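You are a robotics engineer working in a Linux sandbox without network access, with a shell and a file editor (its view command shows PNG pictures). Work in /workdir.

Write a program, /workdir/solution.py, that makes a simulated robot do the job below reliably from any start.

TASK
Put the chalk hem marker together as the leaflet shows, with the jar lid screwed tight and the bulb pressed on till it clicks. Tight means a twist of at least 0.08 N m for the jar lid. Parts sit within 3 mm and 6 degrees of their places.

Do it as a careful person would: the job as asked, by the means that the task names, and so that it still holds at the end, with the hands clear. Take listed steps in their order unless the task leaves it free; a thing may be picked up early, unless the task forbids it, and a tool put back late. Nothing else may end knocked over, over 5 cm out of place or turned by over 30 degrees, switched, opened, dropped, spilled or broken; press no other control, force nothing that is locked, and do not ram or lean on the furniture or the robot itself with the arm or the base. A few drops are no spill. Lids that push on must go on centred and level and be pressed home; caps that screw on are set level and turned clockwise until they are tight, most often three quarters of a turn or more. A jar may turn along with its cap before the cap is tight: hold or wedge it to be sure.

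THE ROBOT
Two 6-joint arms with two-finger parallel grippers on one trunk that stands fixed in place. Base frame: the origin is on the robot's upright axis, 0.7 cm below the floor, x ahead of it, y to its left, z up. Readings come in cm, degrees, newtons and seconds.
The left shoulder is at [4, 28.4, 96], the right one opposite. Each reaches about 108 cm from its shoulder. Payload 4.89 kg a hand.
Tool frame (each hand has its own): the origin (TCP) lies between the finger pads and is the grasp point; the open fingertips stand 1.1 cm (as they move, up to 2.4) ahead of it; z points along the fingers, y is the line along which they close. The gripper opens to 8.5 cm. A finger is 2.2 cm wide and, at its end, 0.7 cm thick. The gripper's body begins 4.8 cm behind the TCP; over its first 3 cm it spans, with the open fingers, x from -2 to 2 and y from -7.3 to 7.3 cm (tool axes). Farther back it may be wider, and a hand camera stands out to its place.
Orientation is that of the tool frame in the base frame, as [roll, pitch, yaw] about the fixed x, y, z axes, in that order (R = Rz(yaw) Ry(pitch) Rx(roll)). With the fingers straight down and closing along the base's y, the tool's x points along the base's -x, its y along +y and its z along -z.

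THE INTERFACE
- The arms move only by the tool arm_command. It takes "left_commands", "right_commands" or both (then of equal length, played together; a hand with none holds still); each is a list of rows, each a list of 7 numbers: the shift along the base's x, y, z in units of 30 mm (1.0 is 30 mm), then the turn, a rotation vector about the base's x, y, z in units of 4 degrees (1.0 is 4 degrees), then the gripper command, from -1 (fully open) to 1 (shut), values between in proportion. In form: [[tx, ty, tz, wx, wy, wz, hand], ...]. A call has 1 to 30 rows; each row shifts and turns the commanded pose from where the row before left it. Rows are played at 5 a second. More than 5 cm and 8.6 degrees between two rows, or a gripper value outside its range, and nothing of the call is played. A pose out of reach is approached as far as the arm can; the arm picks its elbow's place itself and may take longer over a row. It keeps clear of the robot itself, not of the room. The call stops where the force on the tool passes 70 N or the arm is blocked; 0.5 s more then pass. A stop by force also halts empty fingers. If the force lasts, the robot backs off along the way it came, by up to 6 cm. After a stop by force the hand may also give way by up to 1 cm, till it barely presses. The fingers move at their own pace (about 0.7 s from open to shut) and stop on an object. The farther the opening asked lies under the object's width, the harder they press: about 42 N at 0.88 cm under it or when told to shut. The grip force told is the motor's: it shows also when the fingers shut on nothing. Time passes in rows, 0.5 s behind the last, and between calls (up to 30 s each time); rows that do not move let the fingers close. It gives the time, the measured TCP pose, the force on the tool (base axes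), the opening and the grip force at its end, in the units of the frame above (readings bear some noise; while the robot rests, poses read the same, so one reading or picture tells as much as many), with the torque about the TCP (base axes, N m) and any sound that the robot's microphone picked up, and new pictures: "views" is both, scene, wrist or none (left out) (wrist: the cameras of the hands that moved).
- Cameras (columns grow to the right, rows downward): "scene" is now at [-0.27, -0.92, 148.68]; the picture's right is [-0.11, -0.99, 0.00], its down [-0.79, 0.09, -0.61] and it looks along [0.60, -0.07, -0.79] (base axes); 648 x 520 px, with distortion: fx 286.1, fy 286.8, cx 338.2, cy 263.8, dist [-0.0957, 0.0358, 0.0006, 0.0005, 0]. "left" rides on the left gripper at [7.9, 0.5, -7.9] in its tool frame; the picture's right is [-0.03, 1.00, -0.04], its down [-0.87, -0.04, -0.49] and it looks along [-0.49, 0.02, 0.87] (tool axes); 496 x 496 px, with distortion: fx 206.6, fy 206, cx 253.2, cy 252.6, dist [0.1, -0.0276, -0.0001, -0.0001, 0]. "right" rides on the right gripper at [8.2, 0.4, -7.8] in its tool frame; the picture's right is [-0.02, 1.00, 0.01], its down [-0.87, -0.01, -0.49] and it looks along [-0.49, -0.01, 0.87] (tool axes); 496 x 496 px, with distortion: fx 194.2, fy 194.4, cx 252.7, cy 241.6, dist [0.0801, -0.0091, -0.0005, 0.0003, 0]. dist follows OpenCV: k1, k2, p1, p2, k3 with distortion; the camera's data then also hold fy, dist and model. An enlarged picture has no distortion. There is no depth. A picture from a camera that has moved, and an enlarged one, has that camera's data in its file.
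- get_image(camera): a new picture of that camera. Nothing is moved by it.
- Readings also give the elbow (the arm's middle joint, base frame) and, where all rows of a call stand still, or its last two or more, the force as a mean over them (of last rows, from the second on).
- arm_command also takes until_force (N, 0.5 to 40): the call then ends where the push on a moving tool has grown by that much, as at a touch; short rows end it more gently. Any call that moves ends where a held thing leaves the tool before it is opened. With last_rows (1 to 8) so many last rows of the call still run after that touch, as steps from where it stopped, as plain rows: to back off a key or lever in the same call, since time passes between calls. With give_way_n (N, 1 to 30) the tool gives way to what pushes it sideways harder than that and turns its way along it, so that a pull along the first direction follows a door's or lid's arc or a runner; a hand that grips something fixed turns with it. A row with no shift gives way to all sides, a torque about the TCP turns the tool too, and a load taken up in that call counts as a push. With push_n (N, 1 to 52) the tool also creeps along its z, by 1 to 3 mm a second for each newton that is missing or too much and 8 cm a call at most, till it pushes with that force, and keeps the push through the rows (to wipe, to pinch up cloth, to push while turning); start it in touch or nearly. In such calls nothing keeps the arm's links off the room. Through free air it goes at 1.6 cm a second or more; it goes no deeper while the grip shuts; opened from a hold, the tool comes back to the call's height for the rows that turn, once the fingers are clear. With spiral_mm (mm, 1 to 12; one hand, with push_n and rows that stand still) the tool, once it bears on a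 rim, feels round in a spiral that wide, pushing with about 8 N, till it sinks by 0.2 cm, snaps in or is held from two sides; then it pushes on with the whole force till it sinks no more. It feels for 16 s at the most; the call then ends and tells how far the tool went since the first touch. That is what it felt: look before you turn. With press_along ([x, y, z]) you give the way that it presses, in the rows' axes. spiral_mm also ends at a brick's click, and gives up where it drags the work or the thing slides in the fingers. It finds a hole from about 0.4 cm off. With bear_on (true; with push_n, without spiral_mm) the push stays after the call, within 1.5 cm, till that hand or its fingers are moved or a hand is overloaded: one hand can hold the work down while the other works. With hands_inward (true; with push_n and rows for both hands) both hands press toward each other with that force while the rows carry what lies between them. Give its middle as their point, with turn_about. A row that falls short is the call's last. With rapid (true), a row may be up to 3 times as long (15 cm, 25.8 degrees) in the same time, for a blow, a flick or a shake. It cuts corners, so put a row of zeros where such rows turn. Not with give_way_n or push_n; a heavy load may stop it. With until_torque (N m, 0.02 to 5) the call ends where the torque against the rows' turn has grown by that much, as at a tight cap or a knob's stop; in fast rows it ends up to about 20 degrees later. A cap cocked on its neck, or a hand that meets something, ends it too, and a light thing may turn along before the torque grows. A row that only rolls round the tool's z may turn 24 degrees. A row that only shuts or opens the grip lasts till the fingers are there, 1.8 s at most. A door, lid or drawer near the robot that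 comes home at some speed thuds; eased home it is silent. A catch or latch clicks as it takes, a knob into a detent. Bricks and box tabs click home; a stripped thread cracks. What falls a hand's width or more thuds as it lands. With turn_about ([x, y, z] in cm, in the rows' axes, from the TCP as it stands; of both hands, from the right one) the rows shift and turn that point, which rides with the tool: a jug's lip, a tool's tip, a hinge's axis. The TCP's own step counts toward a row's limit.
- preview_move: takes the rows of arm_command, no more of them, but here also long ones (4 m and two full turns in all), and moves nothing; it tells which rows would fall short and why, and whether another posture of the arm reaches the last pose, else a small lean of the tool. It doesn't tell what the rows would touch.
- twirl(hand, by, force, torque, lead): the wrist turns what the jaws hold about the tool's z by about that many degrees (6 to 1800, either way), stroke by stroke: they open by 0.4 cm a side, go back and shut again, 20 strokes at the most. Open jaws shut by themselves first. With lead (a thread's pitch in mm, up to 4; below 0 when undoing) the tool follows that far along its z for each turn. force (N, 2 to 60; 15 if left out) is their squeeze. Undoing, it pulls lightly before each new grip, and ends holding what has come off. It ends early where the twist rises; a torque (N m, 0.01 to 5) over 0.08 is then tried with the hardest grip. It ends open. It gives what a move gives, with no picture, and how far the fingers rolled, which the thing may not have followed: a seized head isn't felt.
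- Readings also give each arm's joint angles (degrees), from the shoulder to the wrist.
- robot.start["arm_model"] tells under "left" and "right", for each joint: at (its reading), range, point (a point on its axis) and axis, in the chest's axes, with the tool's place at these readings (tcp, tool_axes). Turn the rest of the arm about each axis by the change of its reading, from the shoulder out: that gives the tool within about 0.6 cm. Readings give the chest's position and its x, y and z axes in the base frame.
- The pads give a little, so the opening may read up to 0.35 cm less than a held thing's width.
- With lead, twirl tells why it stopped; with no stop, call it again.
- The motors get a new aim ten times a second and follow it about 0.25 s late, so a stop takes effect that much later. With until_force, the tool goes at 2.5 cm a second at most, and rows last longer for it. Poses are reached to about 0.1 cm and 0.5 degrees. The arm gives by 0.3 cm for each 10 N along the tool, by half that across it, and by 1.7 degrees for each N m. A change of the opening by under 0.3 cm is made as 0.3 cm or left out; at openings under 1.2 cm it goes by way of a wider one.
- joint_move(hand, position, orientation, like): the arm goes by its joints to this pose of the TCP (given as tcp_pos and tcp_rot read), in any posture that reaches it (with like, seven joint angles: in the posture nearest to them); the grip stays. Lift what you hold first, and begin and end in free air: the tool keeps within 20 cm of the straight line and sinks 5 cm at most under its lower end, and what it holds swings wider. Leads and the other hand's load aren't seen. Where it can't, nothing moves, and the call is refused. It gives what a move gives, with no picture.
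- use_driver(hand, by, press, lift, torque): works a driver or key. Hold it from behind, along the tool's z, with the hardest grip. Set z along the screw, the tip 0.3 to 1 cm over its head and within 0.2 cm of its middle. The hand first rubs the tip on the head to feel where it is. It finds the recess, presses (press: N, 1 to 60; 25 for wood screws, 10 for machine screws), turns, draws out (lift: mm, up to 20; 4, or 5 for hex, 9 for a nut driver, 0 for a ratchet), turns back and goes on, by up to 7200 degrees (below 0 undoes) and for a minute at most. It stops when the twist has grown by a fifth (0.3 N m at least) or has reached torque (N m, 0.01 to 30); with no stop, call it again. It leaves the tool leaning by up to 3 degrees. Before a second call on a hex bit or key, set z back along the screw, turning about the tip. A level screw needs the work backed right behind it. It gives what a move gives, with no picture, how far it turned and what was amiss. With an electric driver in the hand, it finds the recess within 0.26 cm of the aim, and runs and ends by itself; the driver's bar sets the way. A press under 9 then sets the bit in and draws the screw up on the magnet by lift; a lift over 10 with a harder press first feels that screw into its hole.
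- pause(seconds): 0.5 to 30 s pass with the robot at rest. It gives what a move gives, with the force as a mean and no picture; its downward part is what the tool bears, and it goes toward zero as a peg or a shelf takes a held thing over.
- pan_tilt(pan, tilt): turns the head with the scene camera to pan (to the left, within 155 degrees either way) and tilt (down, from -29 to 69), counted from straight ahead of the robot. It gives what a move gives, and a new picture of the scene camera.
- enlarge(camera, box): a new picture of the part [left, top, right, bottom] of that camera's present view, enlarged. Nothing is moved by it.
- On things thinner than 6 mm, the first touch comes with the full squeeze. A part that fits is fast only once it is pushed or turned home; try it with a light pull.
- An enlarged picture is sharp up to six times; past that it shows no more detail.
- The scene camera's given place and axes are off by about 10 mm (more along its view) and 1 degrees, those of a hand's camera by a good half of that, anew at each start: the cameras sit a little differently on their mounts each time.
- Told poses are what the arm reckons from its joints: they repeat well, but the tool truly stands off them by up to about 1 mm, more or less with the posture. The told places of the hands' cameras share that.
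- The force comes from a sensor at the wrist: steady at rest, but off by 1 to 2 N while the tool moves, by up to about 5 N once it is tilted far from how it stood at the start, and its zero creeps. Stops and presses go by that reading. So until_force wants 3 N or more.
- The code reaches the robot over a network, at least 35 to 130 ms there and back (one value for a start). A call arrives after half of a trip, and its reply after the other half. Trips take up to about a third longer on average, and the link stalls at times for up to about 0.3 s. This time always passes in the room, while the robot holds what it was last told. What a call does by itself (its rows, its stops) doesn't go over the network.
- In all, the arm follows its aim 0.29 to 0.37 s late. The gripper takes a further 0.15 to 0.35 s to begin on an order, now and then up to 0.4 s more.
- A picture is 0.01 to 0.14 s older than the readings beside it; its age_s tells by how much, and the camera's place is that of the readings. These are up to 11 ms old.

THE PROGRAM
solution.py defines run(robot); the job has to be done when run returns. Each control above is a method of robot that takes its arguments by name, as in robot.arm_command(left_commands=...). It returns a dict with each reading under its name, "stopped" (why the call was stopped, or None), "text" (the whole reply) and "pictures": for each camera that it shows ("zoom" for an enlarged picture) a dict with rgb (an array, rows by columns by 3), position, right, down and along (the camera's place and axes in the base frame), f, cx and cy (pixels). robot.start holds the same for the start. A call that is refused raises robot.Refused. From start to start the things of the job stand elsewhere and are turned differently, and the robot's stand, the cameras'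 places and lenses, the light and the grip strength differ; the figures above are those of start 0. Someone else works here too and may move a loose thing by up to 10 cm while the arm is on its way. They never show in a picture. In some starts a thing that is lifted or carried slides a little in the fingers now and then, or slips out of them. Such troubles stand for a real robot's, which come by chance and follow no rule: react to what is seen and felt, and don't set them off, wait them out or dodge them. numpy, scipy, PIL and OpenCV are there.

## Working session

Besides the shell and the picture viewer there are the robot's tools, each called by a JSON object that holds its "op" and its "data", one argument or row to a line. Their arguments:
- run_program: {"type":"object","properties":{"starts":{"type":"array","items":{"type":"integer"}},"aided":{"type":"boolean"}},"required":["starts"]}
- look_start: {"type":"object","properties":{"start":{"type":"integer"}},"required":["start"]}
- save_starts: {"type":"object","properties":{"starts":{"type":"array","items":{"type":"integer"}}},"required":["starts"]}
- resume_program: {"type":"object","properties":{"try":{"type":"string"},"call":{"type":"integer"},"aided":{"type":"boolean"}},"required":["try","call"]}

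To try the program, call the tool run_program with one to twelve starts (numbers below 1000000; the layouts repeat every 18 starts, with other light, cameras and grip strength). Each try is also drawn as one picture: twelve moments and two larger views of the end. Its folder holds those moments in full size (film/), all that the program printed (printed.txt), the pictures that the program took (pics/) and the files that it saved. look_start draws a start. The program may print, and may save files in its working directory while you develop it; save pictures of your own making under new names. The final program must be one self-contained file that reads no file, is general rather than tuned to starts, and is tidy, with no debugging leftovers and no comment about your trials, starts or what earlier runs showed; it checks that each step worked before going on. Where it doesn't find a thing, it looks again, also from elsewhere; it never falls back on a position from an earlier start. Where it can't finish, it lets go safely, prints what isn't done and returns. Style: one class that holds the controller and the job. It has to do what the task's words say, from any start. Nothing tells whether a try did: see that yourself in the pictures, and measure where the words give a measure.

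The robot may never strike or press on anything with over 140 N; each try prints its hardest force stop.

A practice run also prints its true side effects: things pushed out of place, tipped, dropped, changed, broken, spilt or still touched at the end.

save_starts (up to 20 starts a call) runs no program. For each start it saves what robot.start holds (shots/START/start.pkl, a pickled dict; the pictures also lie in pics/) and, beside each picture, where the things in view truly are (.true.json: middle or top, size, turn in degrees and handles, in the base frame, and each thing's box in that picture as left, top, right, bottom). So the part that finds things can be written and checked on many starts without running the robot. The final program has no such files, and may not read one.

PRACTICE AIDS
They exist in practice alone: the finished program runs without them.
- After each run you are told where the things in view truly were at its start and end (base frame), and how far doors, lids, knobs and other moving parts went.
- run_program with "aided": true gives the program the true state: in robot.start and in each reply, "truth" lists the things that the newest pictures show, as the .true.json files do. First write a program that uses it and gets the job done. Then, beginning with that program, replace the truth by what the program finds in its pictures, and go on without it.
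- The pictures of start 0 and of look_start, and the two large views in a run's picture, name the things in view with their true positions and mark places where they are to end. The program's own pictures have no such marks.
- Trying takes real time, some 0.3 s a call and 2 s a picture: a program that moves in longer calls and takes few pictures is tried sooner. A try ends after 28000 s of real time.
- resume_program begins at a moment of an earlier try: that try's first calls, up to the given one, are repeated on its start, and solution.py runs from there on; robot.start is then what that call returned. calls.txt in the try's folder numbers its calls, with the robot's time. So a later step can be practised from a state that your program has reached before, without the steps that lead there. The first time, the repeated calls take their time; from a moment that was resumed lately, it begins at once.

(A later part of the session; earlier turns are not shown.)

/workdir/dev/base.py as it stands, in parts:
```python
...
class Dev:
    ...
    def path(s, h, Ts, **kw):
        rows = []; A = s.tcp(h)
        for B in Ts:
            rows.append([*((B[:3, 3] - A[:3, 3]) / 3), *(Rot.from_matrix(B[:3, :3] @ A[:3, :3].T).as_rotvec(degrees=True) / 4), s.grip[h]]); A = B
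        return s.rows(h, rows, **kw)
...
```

View /workdir/start0/pics/000_scene.png

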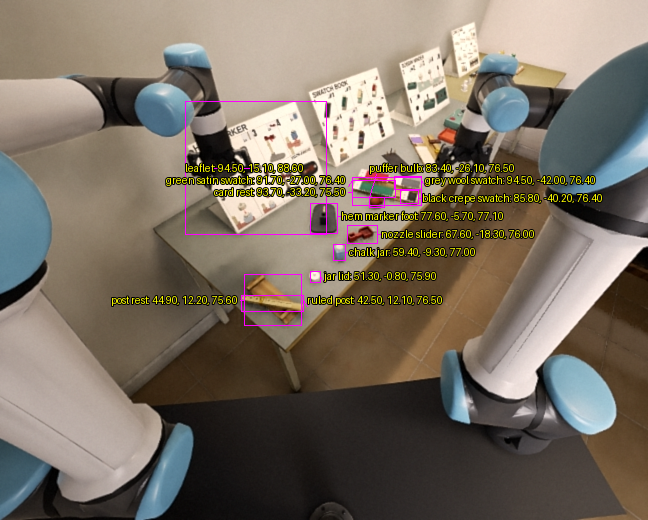

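```bash
cd /workdir && sed -n 140,290p solution.py; ls runs | tail -3; ls runs/* | tail -30
```

```text
def solid(points, paint=None):
    """A convex piece of a model. A piece without paint is a hollow in the others."""
    corners = np.array(points, float)
    hull = ConvexHull(corners)
    normals = hull.equations[:, :3]
    face, k = np.nonzero((hull.neighbors > np.arange(len(normals))[:, None])
                         & (np.einsum('fj,fkj->fk', normals, normals[hull.neighbors]) < .99999))
    sides = np.stack([normals[face], normals[hull.neighbors[face, k]]], 1)
    return Record(corners=corners[hull.vertices], planes=np.unique(hull.equations.round(5), axis=0),
                  starts=corners[hull.simplices[face, k - 1]], ends=corners[hull.simplices[face, k - 2]],
                  sides=sides, sharp=(sides[:, 0] * sides[:, 1]).sum(1) < .6, paint=paint)


def model(name, pieces, **facts):
    corners = np.vstack([piece.corners for piece in pieces])
    middle = (corners.min(0) + corners.max(0)) / 2
    return Record(name=name, pieces=pieces, corners=corners, middle=middle,
                  radius=norm(corners - middle, axis=1).max(), **facts)


def squashed(shape, share):
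    """The model with only this share of its width along y."""
    return model(shape.name, [solid(piece.corners * (1, share, 1), piece.paint) for piece in shape.pieces])


def mouth(rim, inside):
    """The chamfer round a hole for the post."""
    return solid(rect(2.14, 1.56, rim) + rect(1.75, 1.18, inside))


def foot_plate():
    half = [(-4.74, 2.71, 180), (-4.60, 3.53, 157), (-4.0, 4.41, 134), (-3.08, 4.93, 111),
            (-2.19, 4.98, 88), (7.99, 4.05, 85), (9.14, 3.75, 64), (10.21, 2.89, 43),
            (10.81, 1.79, 21), (10.95, .64, 0)]
    return [(np.array([x, y, z]) - inset * turn(Z, facing) @ X) * (1, side, 1)
            for x, y, facing in half for side in (-1, 1)
            for z, inset in ((0, .12), (.12, 0), (1.04, 0), (1.19, .15))]


def jar_body():
    return [point for rise, radius in ((0, .01), (.04, .15), (.14, .25), (.29, .29))
            for z in (rise, 3.84 - rise) for x, y, _ in rect(2.63, 2.63, 0)
            for point in ring(radius, z, x, y, 12)]


def bulb_ball():
    return [point for a in np.linspace(.1, np.pi - .1, 14)
            for point in ring(2.02 * np.sin(a), 3.444 + 2.31 * np.cos(a), n=24)]


def grip(point, across, width, depth, cost=0.):
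    """A way to hold a part: the fingertips pass the point by depth and close along across."""
    return Record(point=np.array(point, float), across=across, width=width, depth=depth, cost=cost)


# A part's origin is at its bottom, on the axis along which it goes into its seat.
# lies: the directions that can point up on the table, and the yaw after which that looks the same.
# spins: in how many turns about its axis it is the same. least: the merit at which it counts as seen.
FOOT = model('foot', [
    solid(foot_plate(), 'dark'), solid(box(3.09, 2.54, 1.19, 5.01), 'dark'),
    mouth(5.01, 4.815), solid(box(1.75, 1.18, 1.19, 4.815))],
    lies=[(Z, 360)], spins=1, least=1.3)
POST = model('post', [
    solid(box(1.525, .955, 0, 19.1) + box(1.725, 1.155, .18, 18.92), 'ruled'),
    solid(box(2.47, 1.88, 12.25, 12.85), 'brass')],
    lies=[(Y, 360), (X, 360)], spins=2, least=1.3,
    grips=[grip((0, 0, 9), X, 1.725, .65), grip((0, 0, 9), X, 1.725, .1, 1), grip((0, 0, 9), Y, 1.155, .4),
           grip((0, 0, 9), X, 1.725, -.3, 2), grip((0, 0, 16), X, 1.725, .1, 3)])
SLIDER = model('slider', [
    solid(box(2.72, 2.14, 0, 2.69), 'red'), mouth(2.69, 2.495), mouth(0, .195),
    solid(box(1.75, 1.18, .195, 2.495)), solid(box(2.595, 1.13, .05, 1.69, 2.658), 'red'),
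    solid(box(3.96, 3.96, 0, 2.11, 5.935), 'red'), solid(box(3.28, 3.28, .58, 1.92, 5.935)),
    solid(rect(3.67, 3.67, 2.11, 5.935) + rect(3.28, 3.28, 1.92, 5.935)),
    solid(box(0, 1., .2, 1.06, 7.915) + box(0, 2.5, .45, .69, 10.04), 'white')],
    lies=[(Z, 360), ((.08, 1, 0), 360), ((.08, -1, 0), 360), (X, 360), ((-.09, 0, -1), 360)], spins=1, least=1.3,
    grips=[grip((0, 0, 1.5), Y, 2.14, 1.), grip((5.935, 0, 1.3), Y, 3.96, .9, 5), grip((0, 0, 1.35), Y, 2.14, .3, 3),
           *(grip((5.935, y, z), X, 3.96, .2, 6) for y in (-1.5, 1.5) for z in (.4, 1.5))])
JAR = model('jar', [
    solid(jar_body(), 'blue'), solid(ring(1.22, 3.84) + ring(1.22, 4.45) + ring(1.116, 4.81), 'white')],
    lies=[(Z, 90), (X, 360), (-Z, 90)], spins=4, least=1.4,
    grips=[grip((0, 0, 2.8), Y, 3.21, .8), grip((0, 0, 2.1), Y, 3.21, .6, 1)])
LID = model('lid', [
    solid(ring(1.65, 0) + ring(1.65, 1.21) + ring(1.61, 1.29), 'white'),
    solid(ring(.38, 1.29) + ring(.38, 2.18) + ring(.28, 2.39), 'white'), solid(ring(1.3, 0) + ring(1.3, .94))],
    lies=[(Z, 1), (X, 360), ((.64, 0, -.77), 360)], spins=24, least=1.3,
    grips=[grip((0, 0, .75), Y, 3.3, .5), grip((0, 0, .75), Y, 3.3, -.1, 2)])
BULB = model('bulb', [
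    solid(bulb_ball(), 'red'), solid(ring(1.15, 0) + ring(1.15, 1.8), 'red')],
    lies=[((.97, 0, .247), 360), (Z, 1)], spins=24, least=1.6,
    grips=[grip((0, 0, 3.444), Y, 4.02, 1.35),
           *(grip((0, 0, 3.444), turn(X, slant) @ Y, 4.17, 1., 6) for slant in (-30, 30))])
REST = model('post rest', [
    solid(box(18, 6, 0, .4), 'wood'), solid(box(1, 6, .4, 1.6, -6.95), 'wood'),
    solid(box(1, 6, .4, 1.6, 8), 'wood')],
    lies=[(Z, 360), (-Z, 180)], spins=1, least=1.)

# The leaflet is a board that leans back; its y runs up the page and its prop fills the room behind.
LEAFLET = model('leaflet', [solid(box(44, 32, -12, 1.5, 0, 15), 'white')])
LEAFLET_ROW = model('row of leaflets', [solid(box(70, 31, -12, 1, 57, 14.5), 'white')])
LEAFLET_SLOPE = 65
LEAFLET_INK = [(-16.5, 18), (-13.5, 17.8), (12, 6.5), (14.5, 8), (14.5, 4.8), (3, 2.8), (6, 2.5), (5.8, 10.5),
               (5, 22), (-15, 27.8), (-6, 27.8)]
LEAFLET_BLANK = [(-15, 22), (-15, 12), (-10, 19), (-1, 20), (-1, 6.5), (-10, 6.5), (9, 20), (8, 27.8),
                 (15, 27.8), (15, 1.2), (-19, 8), (19, 19)]


def joint(part, seat, place, entry, lean, stop=0., blind=False):
    """How a part goes on its seat.

    Its origin ends at place in the seat's frame. The two first meet at the height entry above
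    that, and a light push takes it to the height stop. The hand may lean by up to lean.
    A blind seat cannot be measured by the hand's camera while the part is over it.
    """
    return Record(part=part, seat=seat, place=np.array(place), entry=entry, lean=lean, stop=stop, blind=blind)


STEPS = [joint(POST, FOOT, (0, 0, 1.19), entry=3.82, lean=70),
         joint(SLIDER, POST, (0, 0, 12.87), entry=6.23, lean=35, blind=True),
         joint(JAR, SLIDER, (5.935, 0, .58), entry=1.53, lean=20),
         joint(LID, JAR, (0, 0, 3.87), entry=.94, lean=20, stop=.49),
         joint(BULB, LID, (0, 0, 1.33), entry=1.06, lean=65, stop=.15, blind=True)]


def finger_pads(width):
    tip = fingertip(width)
    return model('pads', [solid(box(2.1, thick, tip - 3.87, tip - .42, 0, side * (width / 2 + y))
                                + rect(1.7, thick, tip - .22, 0, side * (width / 2 + y)), 'plain')
                          for side in (-1, 1) for y, thick in ((.09, .18), (.44, .52))])


def finger_links(width):
    """What carries the pads, as far as it hides things from a camera."""
    tip, y = fingertip(width), width / 2
    return model('links', [solid(points, 'dark') for side in (-1, 1) for points in (
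        rect(1.6, .7, tip - .4, 0, side * (y + 1.1)) + rect(1.6, 1.1, tip - 4, 0, side * (y + 1.3)),
        rect(1.6, 3.2, tip - 4.1, 0, side * (y + 1.7)) + rect(4, 1.3, tip - 6, 0, side * (y + .5))
        + rect(4, 6.4, -6, 0, side * 3.7))])


def body(shape, T, size=1., hand=None, loose=None):
    """A model at a pose: in the base frame, or in the tool frame of the hand that holds it.

    loose tells how far a fit may shift it, turn it and change its size (seven spreads).
    """
    return Record(model=shape, T=T, size=size, hand=hand, loose=loose, match=0.)


def altered(record, **changes):
    return Record(**{**vars(record), **changes})

027_start17115
027_start18016
027_start18917
calls.txt
film
film.png
pics
printed.txt
solution.py

runs/027_start17115:
calls.txt
film
film.png
pics
printed.txt
solution.py

runs/027_start18016:
calls.txt
film
film.png
pics
printed.txt
solution.py

runs/027_start18917:
calls.txt
film
film.png
pics
printed.txt
solution.py
```

```bash
cd /workdir/runs/027_start18917 && cat printed.txt | tail -40; ls film; ls pics | wc -l; cat $(ls ../../shots/*/pics/*scene*.true.json | head -1) | head -c 3000
```

```text
The post is on the foot.
Trouble: the slider slipped out of the fingers.
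The slider is on the post.
The jar is on the slider.
The lid is tight at 0.14 N m.
The lid is on the jar.
The bulb is on the lid.
00_0s.png
01_30s.png
02_53s.png
03_82s.png
04_109s.png
05_144s.png
06_171s.png
07_218s.png
08_276s.png
09_346s.png
10_455s.png
11_543s.png
142
{"time_s": 0.0, "things": [{"name": "hem marker foot", "centre": [77.6, -5.7, 77.1], "size": [15.4, 9.8, 4.8], "yaw": -7.0, "tilt": 0, "foot_top_z": [74.7, 79.5], "box": [310, 203, 337, 233]}, {"name": "ruled post", "centre": [42.5, 12.1, 76.5], "size": [2.4, 1.9, 18.6], "yaw": -19.0, "tilt": 96, "foot_top_z": [74.6, 78.3], "box": [241, 295, 303, 311]}, {"name": "nozzle slider", "centre": [67.6, -18.3, 76.0], "size": [11.1, 3.9, 2.6], "yaw": -67.0, "tilt": 0, "foot_top_z": [74.7, 77.3], "box": [347, 225, 377, 243]}, {"name": "chalk jar", "centre": [59.4, -9.3, 77.0], "size": [3.1, 3.1, 4.7], "yaw": -166.0, "tilt": 0, "foot_top_z": [74.7, 79.4], "box": [333, 244, 345, 260]}, {"name": "jar lid", "centre": [51.3, -0.8, 75.9], "size": [3.2, 3.2, 2.3], "yaw": -57.0, "tilt": 0, "foot_top_z": [74.7, 77.0], "box": [310, 271, 320, 282]}, {"name": "puffer bulb", "centre": [83.4, -26.1, 76.5], "size": [3.9, 3.9, 5.6], "yaw": -70.0, "tilt": 76, "foot_top_z": [73.9, 79.1], "box": [369, 197, 384, 207]}, {"name": "black crepe swatch", "centre": [85.8, -40.2, 76.4], "size": [5.6, 6.5, 0.3], "yaw": -24.0, "tilt": 0, "foot_top_z": [76.2, 76.5], "box": [400, 190, 418, 203]}, {"name": "post rest", "centre": [44.9, 12.2, 75.6], "size": [6.2, 18.7, 1.7], "yaw": -47.0, "tilt": 0, "foot_top_z": [74.7, 76.4], "box": [244, 274, 301, 325]}, {"name": "leaflet", "centre": [94.5, 15.1, 88.6], "size": [44.1, 20.2, 27.9], "yaw": -49.0, "tilt": 0, "foot_top_z": [74.7, 102.6], "box": [185, 101, 326, 234]}, {"name": "grey wool swatch", "centre":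 [94.5, -42.0, 76.4], "size": [5.6, 10.5, 0.3], "yaw": -24.0, "tilt": 0, "foot_top_z": [76.2, 76.5], "box": [394, 176, 421, 189]}, {"name": "card rest", "centre": [93.7, -33.2, 75.5], "size": [13.5, 27.0, 1.5], "yaw": -24.0, "tilt": 0, "foot_top_z": [74.7, 76.2], "box": [352, 177, 421, 205]}, {"name": "green satin swatch", "centre": [91.7, -27.0, 76.4], "size": [5.6, 16.5, 0.3], "yaw": -24.0, "tilt": 0, "foot_top_z": [76.2, 76.5], "box": [352, 180, 395, 197]}]}
```

View /workdir/runs/027_start18917/film.png

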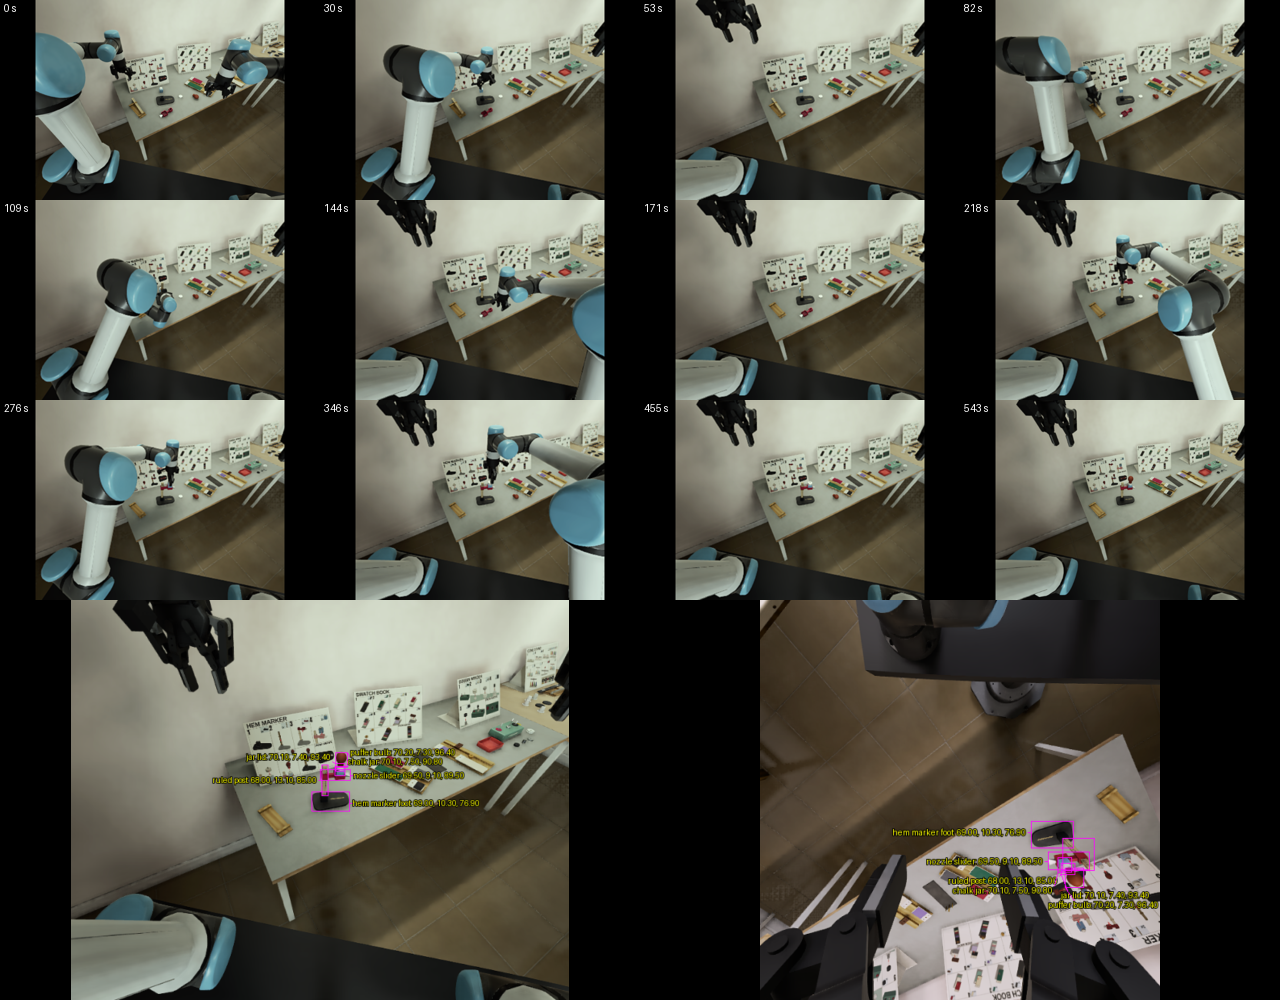

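```bash
cd /workdir && ls runs/027_start18917/pics | grep png | tr '\n' ' '; echo; grep -nE "^def |^class |    def " solution.py | sed -n 25,140p; ls dev; cat runs/027_start18917/pics/$(ls runs/027_start18917/pics | grep json | sed -n 40p)
```

```text
000_left.png 000_right.png 000_scene.png 004_zoom.png 005_zoom.png 006_zoom.png 007_zoom.png 011_zoom.png 013_zoom.png 016_zoom.png 019_zoom.png 021_zoom.png 024_zoom.png 025_zoom.png 026_zoom.png 027_zoom.png 028_zoom.png 030_zoom.png 031_zoom.png 033_zoom.png 034_zoom.png 035_zoom.png 036_zoom.png 037_zoom.png 038_zoom.png 039_zoom.png 044_zoom.png 047_zoom.png 058_zoom.png 060_zoom.png 075_zoom.png 077_zoom.png 081_zoom.png 086_zoom.png 088_zoom.png 091_zoom.png 095_zoom.png 106_zoom.png 107_zoom.png 108_zoom.png 112_zoom.png 115_zoom.png 125_zoom.png 127_zoom.png 138_zoom.png 140_zoom.png 142_zoom.png 146_zoom.png 149_zoom.png 157_zoom.png 166_zoom.png 168_zoom.png 171_zoom.png 174_zoom.png 178_zoom.png 185_zoom.png 194_zoom.png 196_zoom.png 200_zoom.png 203_zoom.png 223_zoom.png 225_zoom.png 227_zoom.png 232_zoom.png 235_zoom.png 244_zoom.png 246_zoom.png 251_zoom.png 258_zoom.png 271_zoom.png 273_zoom.png 
191:def grip(point, across, width, depth, cost=0.):
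247:def joint(part, seat, place, entry, lean, stop=0., blind=False):
264:def finger_pads(width):
271:def finger_links(width):
280:def body(shape, T, size=1., hand=None, loose=None):
288:def altered(record, **changes):
292:def middle(thing):
296:def bottom(thing):
300:def hidden(shape, points, eye):
313:def outline(shape, eye, spacing):
334:def in_sight(thing, point, eye, screens):
348:def camera_pose(picture):
352:def make_view(picture, lens, tools, widths):
365:def eye_of(view):
370:def frame_of(view, thing):
375:def pixels(view, points):
379:def on_level(view, pixel, z):
385:def seen_edges(view, thing, others, spacing):
401:def silhouettes(view, thing):
409:def fill(image, polygon, value):
413:def nearest_edges(view, at, normals, reach):
428:def fit(views, things, others=(), reach=.5):
474:def paint_maps(tone):
476:    def ramp(value, low, high):
489:def shrunk(view, scale, corner, extent):
496:def search(view, guesses, reach, others=()):
543:def plan_view(view, image, z):
551:def covered(view, things):
559:def blobs(view, shape, z, others, count):
571:def resting(shape, size, level, up, yaw, place):
579:def all_yaws(shape, size, level, lie, place):
583:def lowered(view, thing, z):
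589:def flattened(thing):
597:def settled(view, part, table):
604:def resized(view, thing, size):
610:def levelled(thing):
614:def variations(thing, axis, angles, shifts=((0, 0, 0),)):
620:def best_fit(views, guesses, others):
629:def track(view, thing, axis, degrees, reach, others):
636:def track_level(view, thing, others):
643:def identify(view, shape, size, level, place, others):
656:def find_leaflet(view, table, near):
672:def free_room(view, table, known):
682:def plan_values(plan, points):
690:def hand_balls(width):
702:def moved_balls(T, balls):
706:def arm_balls(hand, joints):
713:def robot_balls(hand):
720:def part_balls(thing):
728:def gap(balls, things):
741:def grasps(shape, size):
755:def spun(thing_pose, shape):
760:def straight(A, B, step):
768:def route(hand, stations):
787:def within_reach(hand, T):
797:def ways(hand, start, goal, laden):
833:class HemMarkerJob:
836:    def __init__(self, robot):
857:    def call(self, control, **arguments):
867:    def tool(self, hand):
871:    def width(self, hand):
874:    def load(self, hand):
877:    def obstacles(self, but=None):
881:    def screens(self):
885:    def marker(self):
889:    def note(self, thing):
895:    def play(self, hand, path, **options):
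913:    def wait(self, hand, rows, **options):
916:    def jaws(self, hand, opening):
920:    def follow(self, hand, path):
927:    def glide(self, hand, goal, step=1.):
930:    def feel(self, hand, goal, step, force=6):
934:    def clearance(self, hand, T, opening, things):
943:    def path_margin(self, hand, path):
953:    def travel(self, hand, goal):
966:    def park(self, hands=SIDE):
972:    def bring(self, hand, goal):
980:    def leaflet_row(self):
984:    def strain(self, hand, T, opening, things):
1000:    def handling(self, hand, tools, width, things):
1011:    def joints(self, hand):
1014:    def carries(self, thing, goals, lean, askew=0):
1019:        def usable(poses, grasp, most):
1035:    def homes(self, step):
1039:    def foresee(self, step):
1048:    def awkward(self, step):
1054:    def free_spots(self, thing, others):
1069:    def fits_on_table(self, thing, others):
1073:    def choose(self, step):
1094:    def lookouts(self, point, distance, count, hands=SIDE):
1110:    def viewpoint(self, hand, T, thing, point, other):
1128:    def look(self, camera, point, radius):
1147:    def calibrate(self, hand):
1173:    def doubted(self, thing):
1181:    def spot(self, camera, shape, areas):
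1202:    def areas(self):
1211:    def locate(self, shape, places=()):
1224:    def measure_foot(self):
1249:    def survey(self):
1265:    def review(self):
1284:    def find_marker(self, place):
1293:    def take_stock(self):
1313:    def offset(self, step):
1323:    def engaged(self, step):
1327:    def approach(self, step):
1354:    def take(self, step):
1374:    def let_go(self, hand, opening):
1381:    def lift(self, hand, height):
1384:    def put_down(self, hand, site):
1391:    def set_aside(self, plan):
1395:    def make_room(self):
1407:    def tool_at(self, step, home, height):
1411:    def in_fingers(self, view, gripped, width):
1429:    def has_slid(self, plan):
1438:    def line_up(self, step, plan, from_aside):
1463:    def press(self, hand, axis, force):
awk.py
base.py
basin.py
bulbh.pkl
bulbh.py
bulbt.py
bulbt2.py
cal.pkl
calall.py
calo.py
col.py
det.py
dims.pkl
dims.py
dims2.py
e1.py
e2.py
e2lib.py
e3.py
e4.py
e5.py
ed.py
foot.py
held.py
insp.py
job.py
judge.py
leaf.py
lf.py
off.py
pad.py
pad2.py
pad3.py
postcol.py
q6.py
rect.py
rest.py
rv.py
show.py
sq.py
t1.py
t2.py
tr.sh
vis0.py
{"position": [0.31, 1.64, 149.62], "right": [0.1802, -0.9836, 0.0], "down": [-0.7117, -0.1304, -0.6902], "along": [0.6789, 0.1244, -0.7236], "f": 793.7, "cx": 316.8, "cy": 255.3, "age_s": 0.016}
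```

```bash
cd /workdir && python - <<'E'
import glob,cv2,numpy as np,os
fs=sorted(glob.glob('runs/027_start18917/pics/*.png'))
t=[]
for f in fs:
    im=cv2.resize(cv2.imread(f),(170,170),interpolation=cv2.INTER_AREA)
    cv2.putText(im,os.path.basename(f)[:-4],(2,12),0,.42,(0,255,255),1)
    t.append(im)
while len(t)%9: t.append(np.zeros_like(t[0]))
cv2.imwrite('/tmp/mos_last.png',np.vstack([np.hstack(t[i:i+9]) for i in range(0,len(t),9)]))
E
```

```text
(no output)
```

View /tmp/mos_last.png

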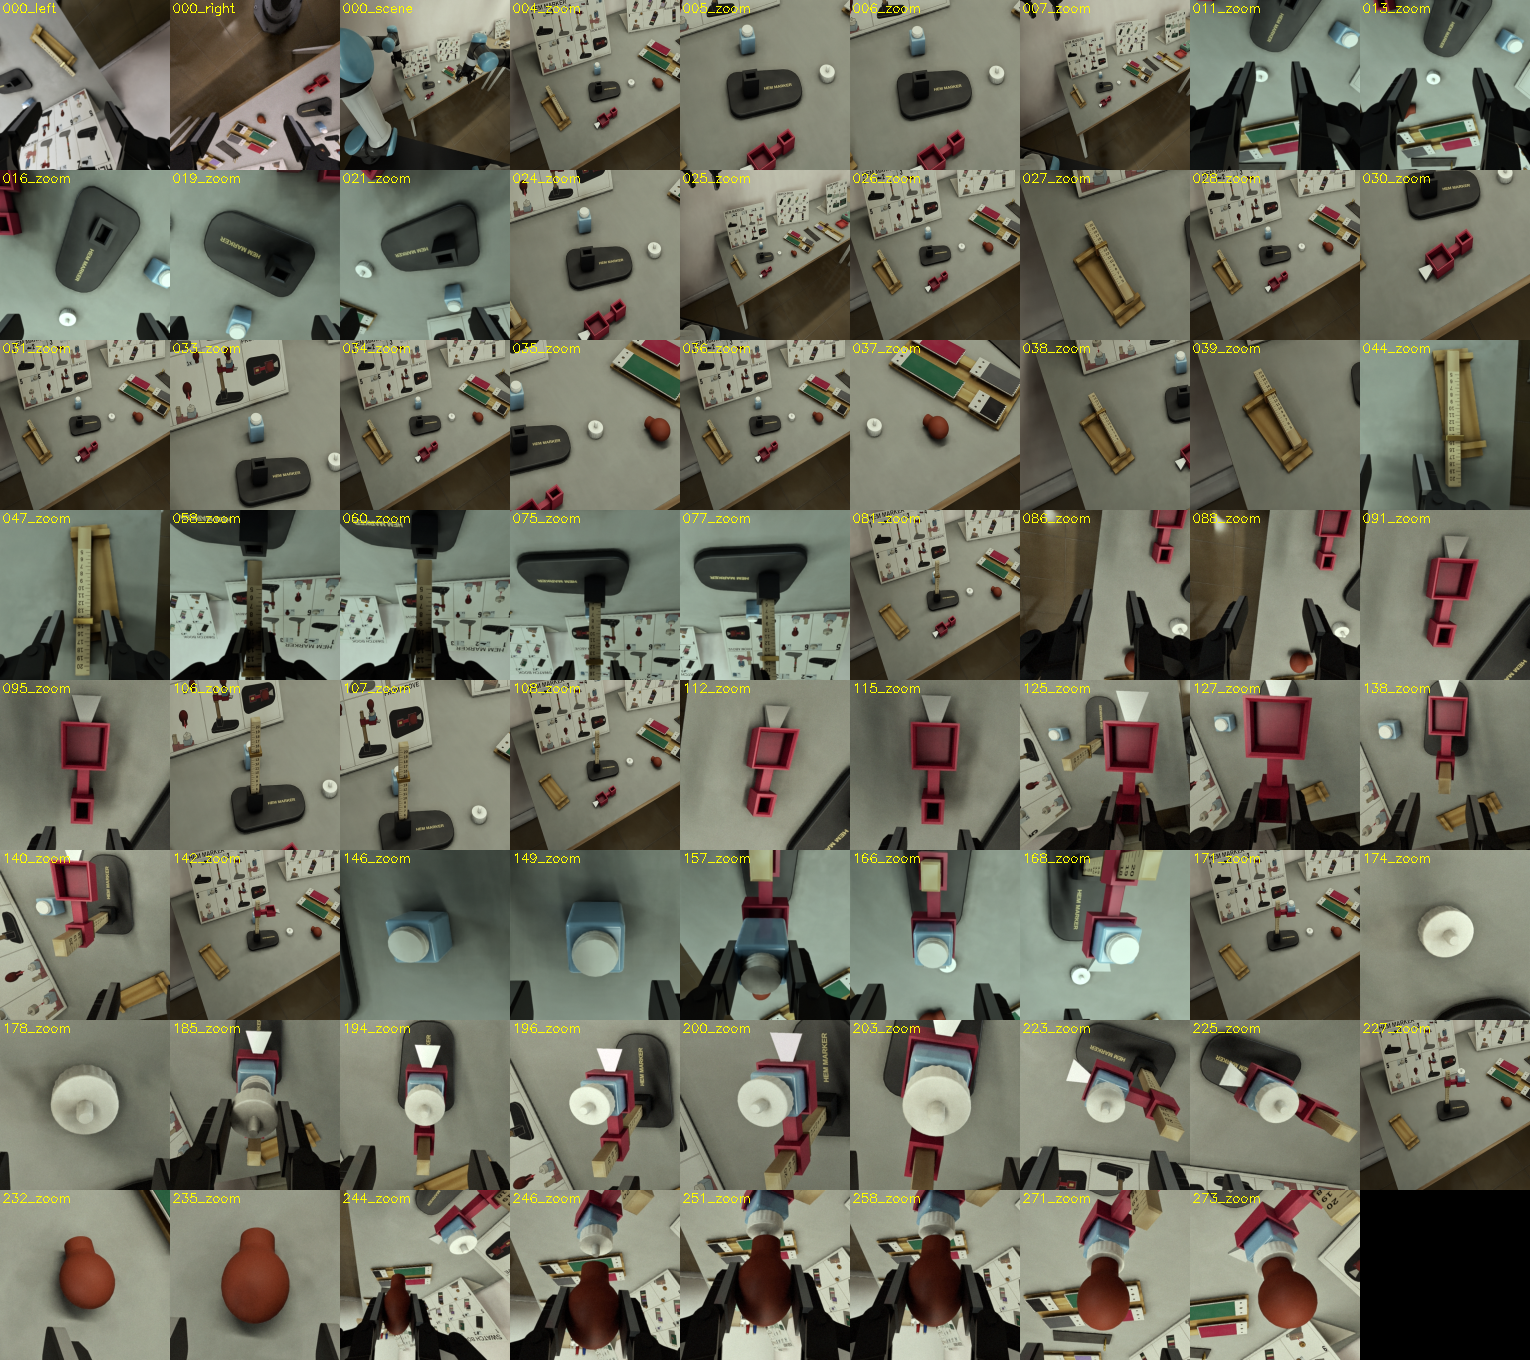

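```bash
cd /workdir && python - <<'E'
import cv2,numpy as np,json
p='runs/027_start18917/pics/'
im=cv2.imread(p+'127_zoom.png');print(im.shape,open(p+'127_zoom.json').read())
c=im[20:260,140:380].astype(np.float32)
c=np.clip((c/255)**.7*255*1.15,0,255).astype(np.uint8)
c=cv2.resize(c,None,fx=4,fy=4,interpolation=cv2.INTER_CUBIC)
cv2.imwrite('/tmp/holder.png',c)
E
```

```text
(496, 496, 3) {"position": [70.48, 4.98, 106.43], "right": [-0.9295, -0.3684, -0.0198], "down": [-0.3489, 0.8604, 0.3714], "along": [-0.1198, 0.3521, -0.9283], "f": 399.9, "cx": 253.3, "cy": 194.9, "age_s": 0.02}
```

View /tmp/holder.png

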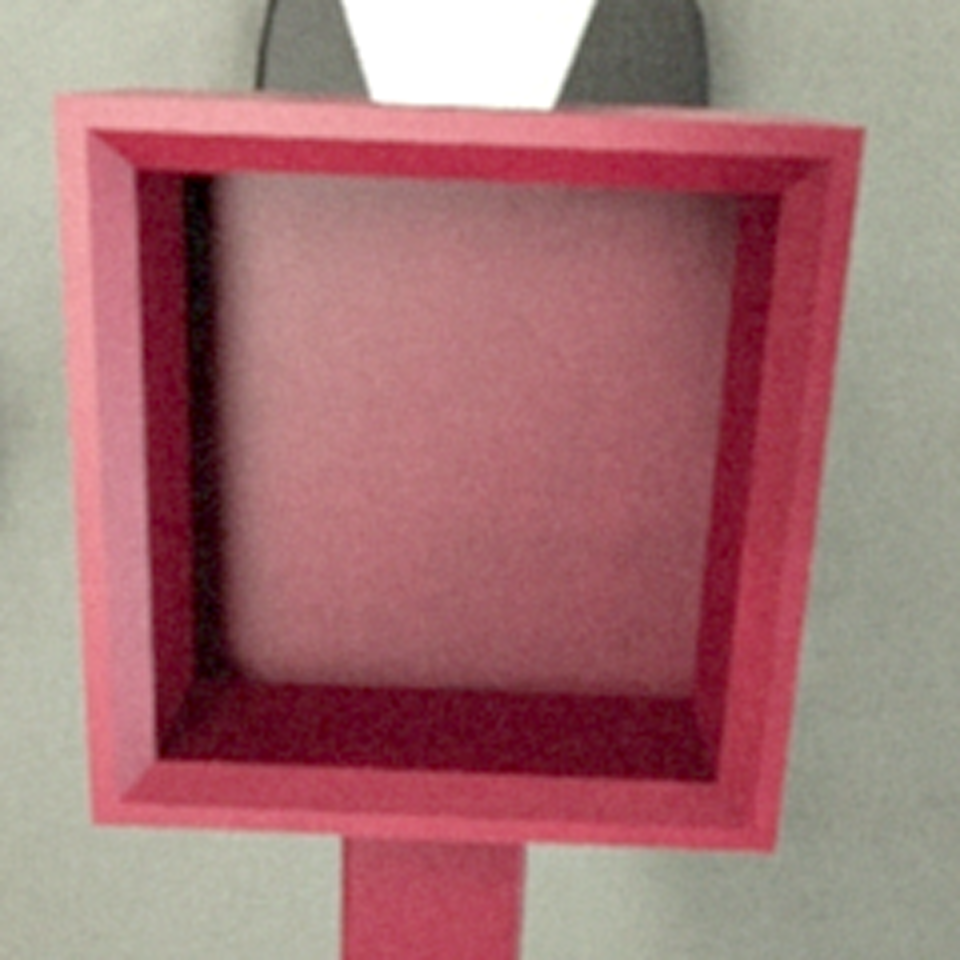

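```bash
cd /workdir && python - <<'E'
import cv2,numpy as np
from scipy.optimize import least_squares
K=np.array([[399.9,0,253.3],[0,399.9,194.9],[0,0,1]])
px=lambda p:(np.array(p,float)+.5)/4-.5+(140,20)
outer=px([(55,95),(866,128),(775,852),(93,822)])
inner=px([(136,168),(780,196),(716,781),(158,759)])
floor=px([(692,697),(190,681)])
sq=lambda w,z:np.array([(-w,w,z),(w,w,z),(w,-w,z),(-w,-w,z)])
ok,r,t=cv2.solvePnP(sq(1.98,2.11),outer,K,None,flags=cv2.SOLVEPNP_ITERATIVE)
def res(v):
    pr=lambda P:cv2.projectPoints(P,v[:3],v[3:6],K,None)[0][:,0]
    return np.r_[(pr(sq(1.98,2.11))-outer).ravel(),(pr(sq(v[6],v[7]))-inner).ravel(),(pr(sq(v[6],v[8]))[2:]-floor).ravel()]
s=least_squares(res,np.r_[r.ravel(),t.ravel(),1.64,1.92,.5])
cov=np.linalg.inv(s.jac.T@s.jac)*max((s.fun**2).sum()/(len(s.fun)-9),.25)
print('rms px',np.sqrt((s.fun**2).mean()).round(2),'inner width',(2*s.x[6]).round(2),'chamfer foot',s.x[7].round(2),'floor',s.x[8].round(2),'+-',np.sqrt(cov[8,8]).round(2))
E
```

```text
rms px 0.29 inner width 3.27 chamfer foot 1.91 floor 0.66 +- 0.04
```

```bash
cd /workdir && ls runs | head -20; ls pics | head -40; cat dev/leaf.py | head -40; sed -n 150,170p runs/027_start18917/calls.txt | cut -c1-260; sed -n 1405,1560p solution.py
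```

```text
002_start4
004_start1
005_start1
006_start1
006_start19
007_start19
008_start19
009_start108
009_start109
009_start111
009_start112
009_start113
009_start115
009_start117
009_start119
009_start121
010_start108
010_start19
011_start108
011_start111
from det import *
ims=[]
for d in sorted(glob.glob('runs/009*'))[:9]:
    L=pickle.load(open(d+'/log.pkl','rb')); TR=L[-1]['truth']; t=TR['leaflet']; tr=TR['hem marker foot']; s=tr['size'][0]/15.7; tz=tr['centre'][2]-2.505*s
    lens=new_lens(); v=V(L[3],lens); g=coarse(v,FOOT,s,tz,[],1,FOOT.lies)[0]; c=np.array(tr['centre'])
    g=search(v,[from_truth(FOOT,tr,s)],4)[0]; lens.error[:3]=(c-middle(g))@v.told[:3,:3]
    p=L[2]; v=V(p,lens); R=turn(Z,t['yaw']); c=np.array(t['centre'])
    if R[:,1]@c<0: R=R@turn(Z,180)
    W=t['size'][0]; up=unit(R[:,1]*.458+Z*.633)
    print(d[-3:],t,'foot in leaflet frame',((np.array(tr['centre'])-c)@R).round(0),'yaw',np.degrees(np.arctan2(R[1,1],R[0,1])).round(),'others',[tuple(((np.array(TR[n]['centre'])-c)@R)[:2].round().astype(int).tolist()) for n in list(NAMES.values())[1:6]])
    b,a=np.meshgrid(np.arange(.5,-.5,-1/300),np.arange(-.6,1.4,1/300),indexing='ij'); P=c+W*(a[...,None]*R[:,0]+b[...,None]*up)
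    Q=carry(inv(eye_of(v)),P); uv=cv2.projectPoints(Q.reshape(-1,3),np.zeros(3),np.zeros(3),np.array([[p['f'],0,p['cx']-.5],[0,p['fy'],p['cy']-.5],[0,0,1]]),np.array(p['dist'],float))[0].reshape(*a.shape,2)
    ims.append(cv2.remap(p['rgb'],np.float32(uv),None,cv2.INTER_CUBIC))
mosaic(ims,3)
150 319.3 s arm_command
151 321.3 s arm_command
152 325.4 s arm_command
153 325.4 s enlarge
154 328.2 s arm_command
155 331.8 s arm_command
156 333.1 s arm_command
157 335.4 s arm_command
158 336.4 s arm_command
159 338.9 s arm_command
160 341.3 s arm_command
161 341.4 s enlarge
162 342.9 s arm_command
163 342.9 s enlarge
164 345.7 s arm_command
165 346.8 s arm_command
166 346.8 s enlarge
167 348.7 s arm_command
168 350.4 s arm_command
169 350.5 s enlarge
170 352.6 s arm_command
    # ------------------------------------------------------------ fitting parts

    def tool_at(self, step, home, height):
        """The tool's pose that holds the part this high above its place."""
        return home @ pose(height * Z) @ inv(self.things[step.part.name].T)

    def in_fingers(self, view, gripped, width):
        """How a part of this width lies in the fingers: as it was gripped, unless it has clearly moved.

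        Any part may slide, most likely toward the fingertips; the bulb, being round, may also swivel.
        """
        share, down = (self.width(gripped.hand) + .17) / width, -self.tool(gripped.hand)[2, :3]
        shown = altered(gripped, model=squashed(gripped.model, share)) if share < .97 else gripped
        still, loose = best_fit([view], [altered(shown, loose=AS_GRIPPED)], self.screens()), SLID
        if gripped.model is BULB:
            swivels = variations(altered(shown, loose=SWIVELLED), np.cross(Y, shown.T[:3, 2]), range(-21, 22, 7))
            swivelled, loose = best_fit([view], swivels, self.screens()), np.maximum(SLID, SWIVELLED)
            still = swivelled if swivelled.merit > still.merit + .1 else still
        guesses = [self.load(gripped.hand).T] + [pose(fall * down) @ gripped.T for fall in (.6, 1.2, 1.8)]
        slides = [track(view, altered(shown, T=T, loose=loose), Y, 15, 1.5, self.screens()) for T in guesses]
        for slid in slides:
            slid.merit -= .17 if middle(slid)[2] > middle(gripped)[2] else .35
        return altered(max([still] + slides, key=lambda thing: thing.merit), model=gripped.model)

    def has_slid(self, plan):
        """Looks again at the part in the fingers. Returns whether it lies otherwise than before."""
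        before = self.load(plan.hand)
        view = self.look(plan.hand, carry(self.tool(plan.hand), middle(before)), before.model.radius + 3)
        after = self.in_fingers(view, before, plan.grasp.width)
        if slid := after.match > .5 and not alike(before.T, after.T, .25, 2):
            self.note(after)
        return slid

    def line_up(self, step, plan, from_aside):
        """Holds the part just over its seat, by pictures that show them both."""
        hand, views, seat = plan.hand, [], None
        gripped, known = self.things[step.part.name], altered(self.things[step.seat.name], loose=IN_STACK)
        for _ in range(5):
            home = self.homes(step)[plan.place.index]
            over, opening = self.tool_at(step, home, step.entry + 1.2), carry(home, step.entry * Z)
            if from_aside and not views:
                over = self.viewpoint(hand, pose(1.5 * Z) @ over, known, opening, over)
            self.travel(hand, over)
            held = carry(self.tool(hand), middle(gripped))
            view = self.look(hand, (held + opening) / 2, norm(held - opening) / 2 + 5)
            views = views[:1] + [view] if from_aside else [view]
            seat = seat or track_level(view, known, self.screens())
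            if seat.match < .5:
                raise RuntimeError(f'the {step.seat.name} is not where it was')
            fit(views, [self.note(altered(seat))], self.screens(), .3)
            if len(views) > from_aside:
                part = self.in_fingers(view, gripped, plan.grasp.width)
                self.note(part if part.match > .5 else gripped)
                off = self.offset(step)
                if part.match > .5 and off.aside < .4 and off.degrees < 3 and off.above > step.entry + .4:
                    return
        raise RuntimeError(f'the {step.part.name} could not be lined up with the {step.seat.name}')

    def press(self, hand, axis, force):
        """Pushes against the axis with this force, then eases off by as much as the arm has given."""
        self.wait(hand, 8, push_n=force, press_along=(-axis).tolist())
        push = axis @ self.readings[f'{hand}_wrist_force']
        self.play(hand, [pose(axis * max(0, push - 2) * GIVE) @ self.tool(hand)] * 2)

    def enter(self, step, plan):
        """Feels the part into the mouth of its seat, trying a little to each side if it lands on the rim."""
        hand, inside = plan.hand, max(step.stop + .25, step.entry - .5)
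        home, across = self.offset(step).home, self.tool(hand)[:3, 1]
        for forth, side in ((0, 0), (.2, 0), (-.2, 0), (0, .2), (0, -.2), (.4, 0), (-.4, 0)):
            aim = pose(forth * np.cross(Z, across) + side * across) @ home
            if forth or side:
                self.lift(hand, .6)
            self.glide(hand, self.tool_at(step, aim, min(self.offset(step).above, step.entry + 1)), .4)
            self.feel(hand, self.tool_at(step, aim, step.entry - .7), .12, 5)
            if self.offset(step).above > inside:
                self.press(hand, home[:3, 2], 8)
            if self.offset(step).above < inside or self.has_slid(plan):
                break
        return self.offset(step).above < inside

    def push_in(self, step, hand):
        """Pushes the part down its seat till it goes no farther. Returns how far it is short of its stop."""
        axis = self.offset(step).home[:3, 2]
        for _ in range(6):
            before = self.offset(step).above - step.stop
            at_stop = pose(-before * axis) @ self.tool(hand)
            if before < 1 or not self.feel(hand, pose(.4 * axis) @ at_stop, .25, 7):
                self.feel(hand, pose(-.5 * axis) @ at_stop, .12, 5)
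            self.press(hand, axis, 10)
            short = self.offset(step).above - step.stop
            if short < .15 or short > before - .3:
                break
        return short

    def sink(self, step, plan):
        """Takes the part down to its stop. Where it binds, it is set square and then rocked to and fro."""
        hand = plan.hand
        for rock in (0, 2, -2, 4, -4, 0):
            if self.push_in(step, hand) < .3:
                break
            if not rock:
                self.has_slid(plan)
            held, off = self.tool(hand) @ self.load(hand).T, self.offset(step)
            square = turn(self.tool(hand)[:3, 1], rock) @ off.home[:3, :3] @ held[:3, :3].T
            self.glide(hand, about(carry(held, Z * (step.entry - off.above) / 2), square) @ self.tool(hand), .2)
        return -.9 < self.offset(step).above - step.stop < .3

    def click_on(self, step, hand):
        """Presses the bulb on, harder each time, till it clicks. Returns whether it did."""
        for force in (18, 26, 34, 43, 52):
            if not self.clicked:
                self.press(hand, self.offset(step).home[:3, 2], force)
        return self.clicked

    def press_home(self, step, plan):
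        return self.sink(step, plan) and (step.part is not BULB or self.click_on(step, plan.hand))

    def insert(self, step, plan):
        """Carries the part to its seat and pushes it in. Once in, it is not drawn out: the seat might come along."""
        self.clicked = False
        for from_aside in (step.blind, True, True):
            self.line_up(step, plan, from_aside)
            if self.enter(step, plan) and self.press_home(step, plan):
                return
            self.has_slid(plan)
            if self.engaged(step) or self.clicked:
                return
            self.lift(plan.hand, step.entry + 2 - self.offset(step).above)
        raise RuntimeError(f'the {step.part.name} does not go in')

    def inspect(self, step, hand):
        """Measures, from two sides, how the part sits that the hand has just let go."""
        part, here = self.things[step.part.name], self.tool(hand)
        origin, radius = part.T[:3, 3], min(step.part.radius, step.seat.radius) + 5
        views = [self.look(hand, origin + Z, radius)]
        self.travel(hand, self.viewpoint(hand, pose(Z) @ here, part, origin, here))
        views.append(self.look(hand, origin + Z, radius))
        seat, off = altered(self.things[step.seat.name], loose=IN_STACK), self.offset(step)
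        poses = [off.home @ pose(height * Z) for height in (0, step.stop, off.above)]
        upright = best_fit(views, [altered(part, T=T, loose=SEATED) for T in poses], self.screens())
        askew = best_fit(views, [altered(part, T=T, loose=ANYWHERE) for T in poses + [part.T]], self.screens())
        part = askew if askew.merit > upright.merit + .15 else upright
        if part.match < .45:
            raise RuntimeError(f'the {step.part.name} is not seen on the {step.seat.name}')
        fit(views, [self.note(part), self.note(seat)], self.screens(), .3)
        if seat.match < .3:
            raise RuntimeError(f'the {step.seat.name} is not under the {step.part.name}')
        # The next part must face the way the foot does, whichever way round this one went in.
        part.T = max(spun(part.T, step.part), key=lambda T: T[:3, 0] @ seat.T[:3, 0])
        return self.offset(step)

    def put_in(self, step):
        """Takes the part from wherever it is and puts it in its seat; one that is in it already is pressed home."""
        for _ in range(4):
            plan = self.take(step)
            if plan.direct:
```

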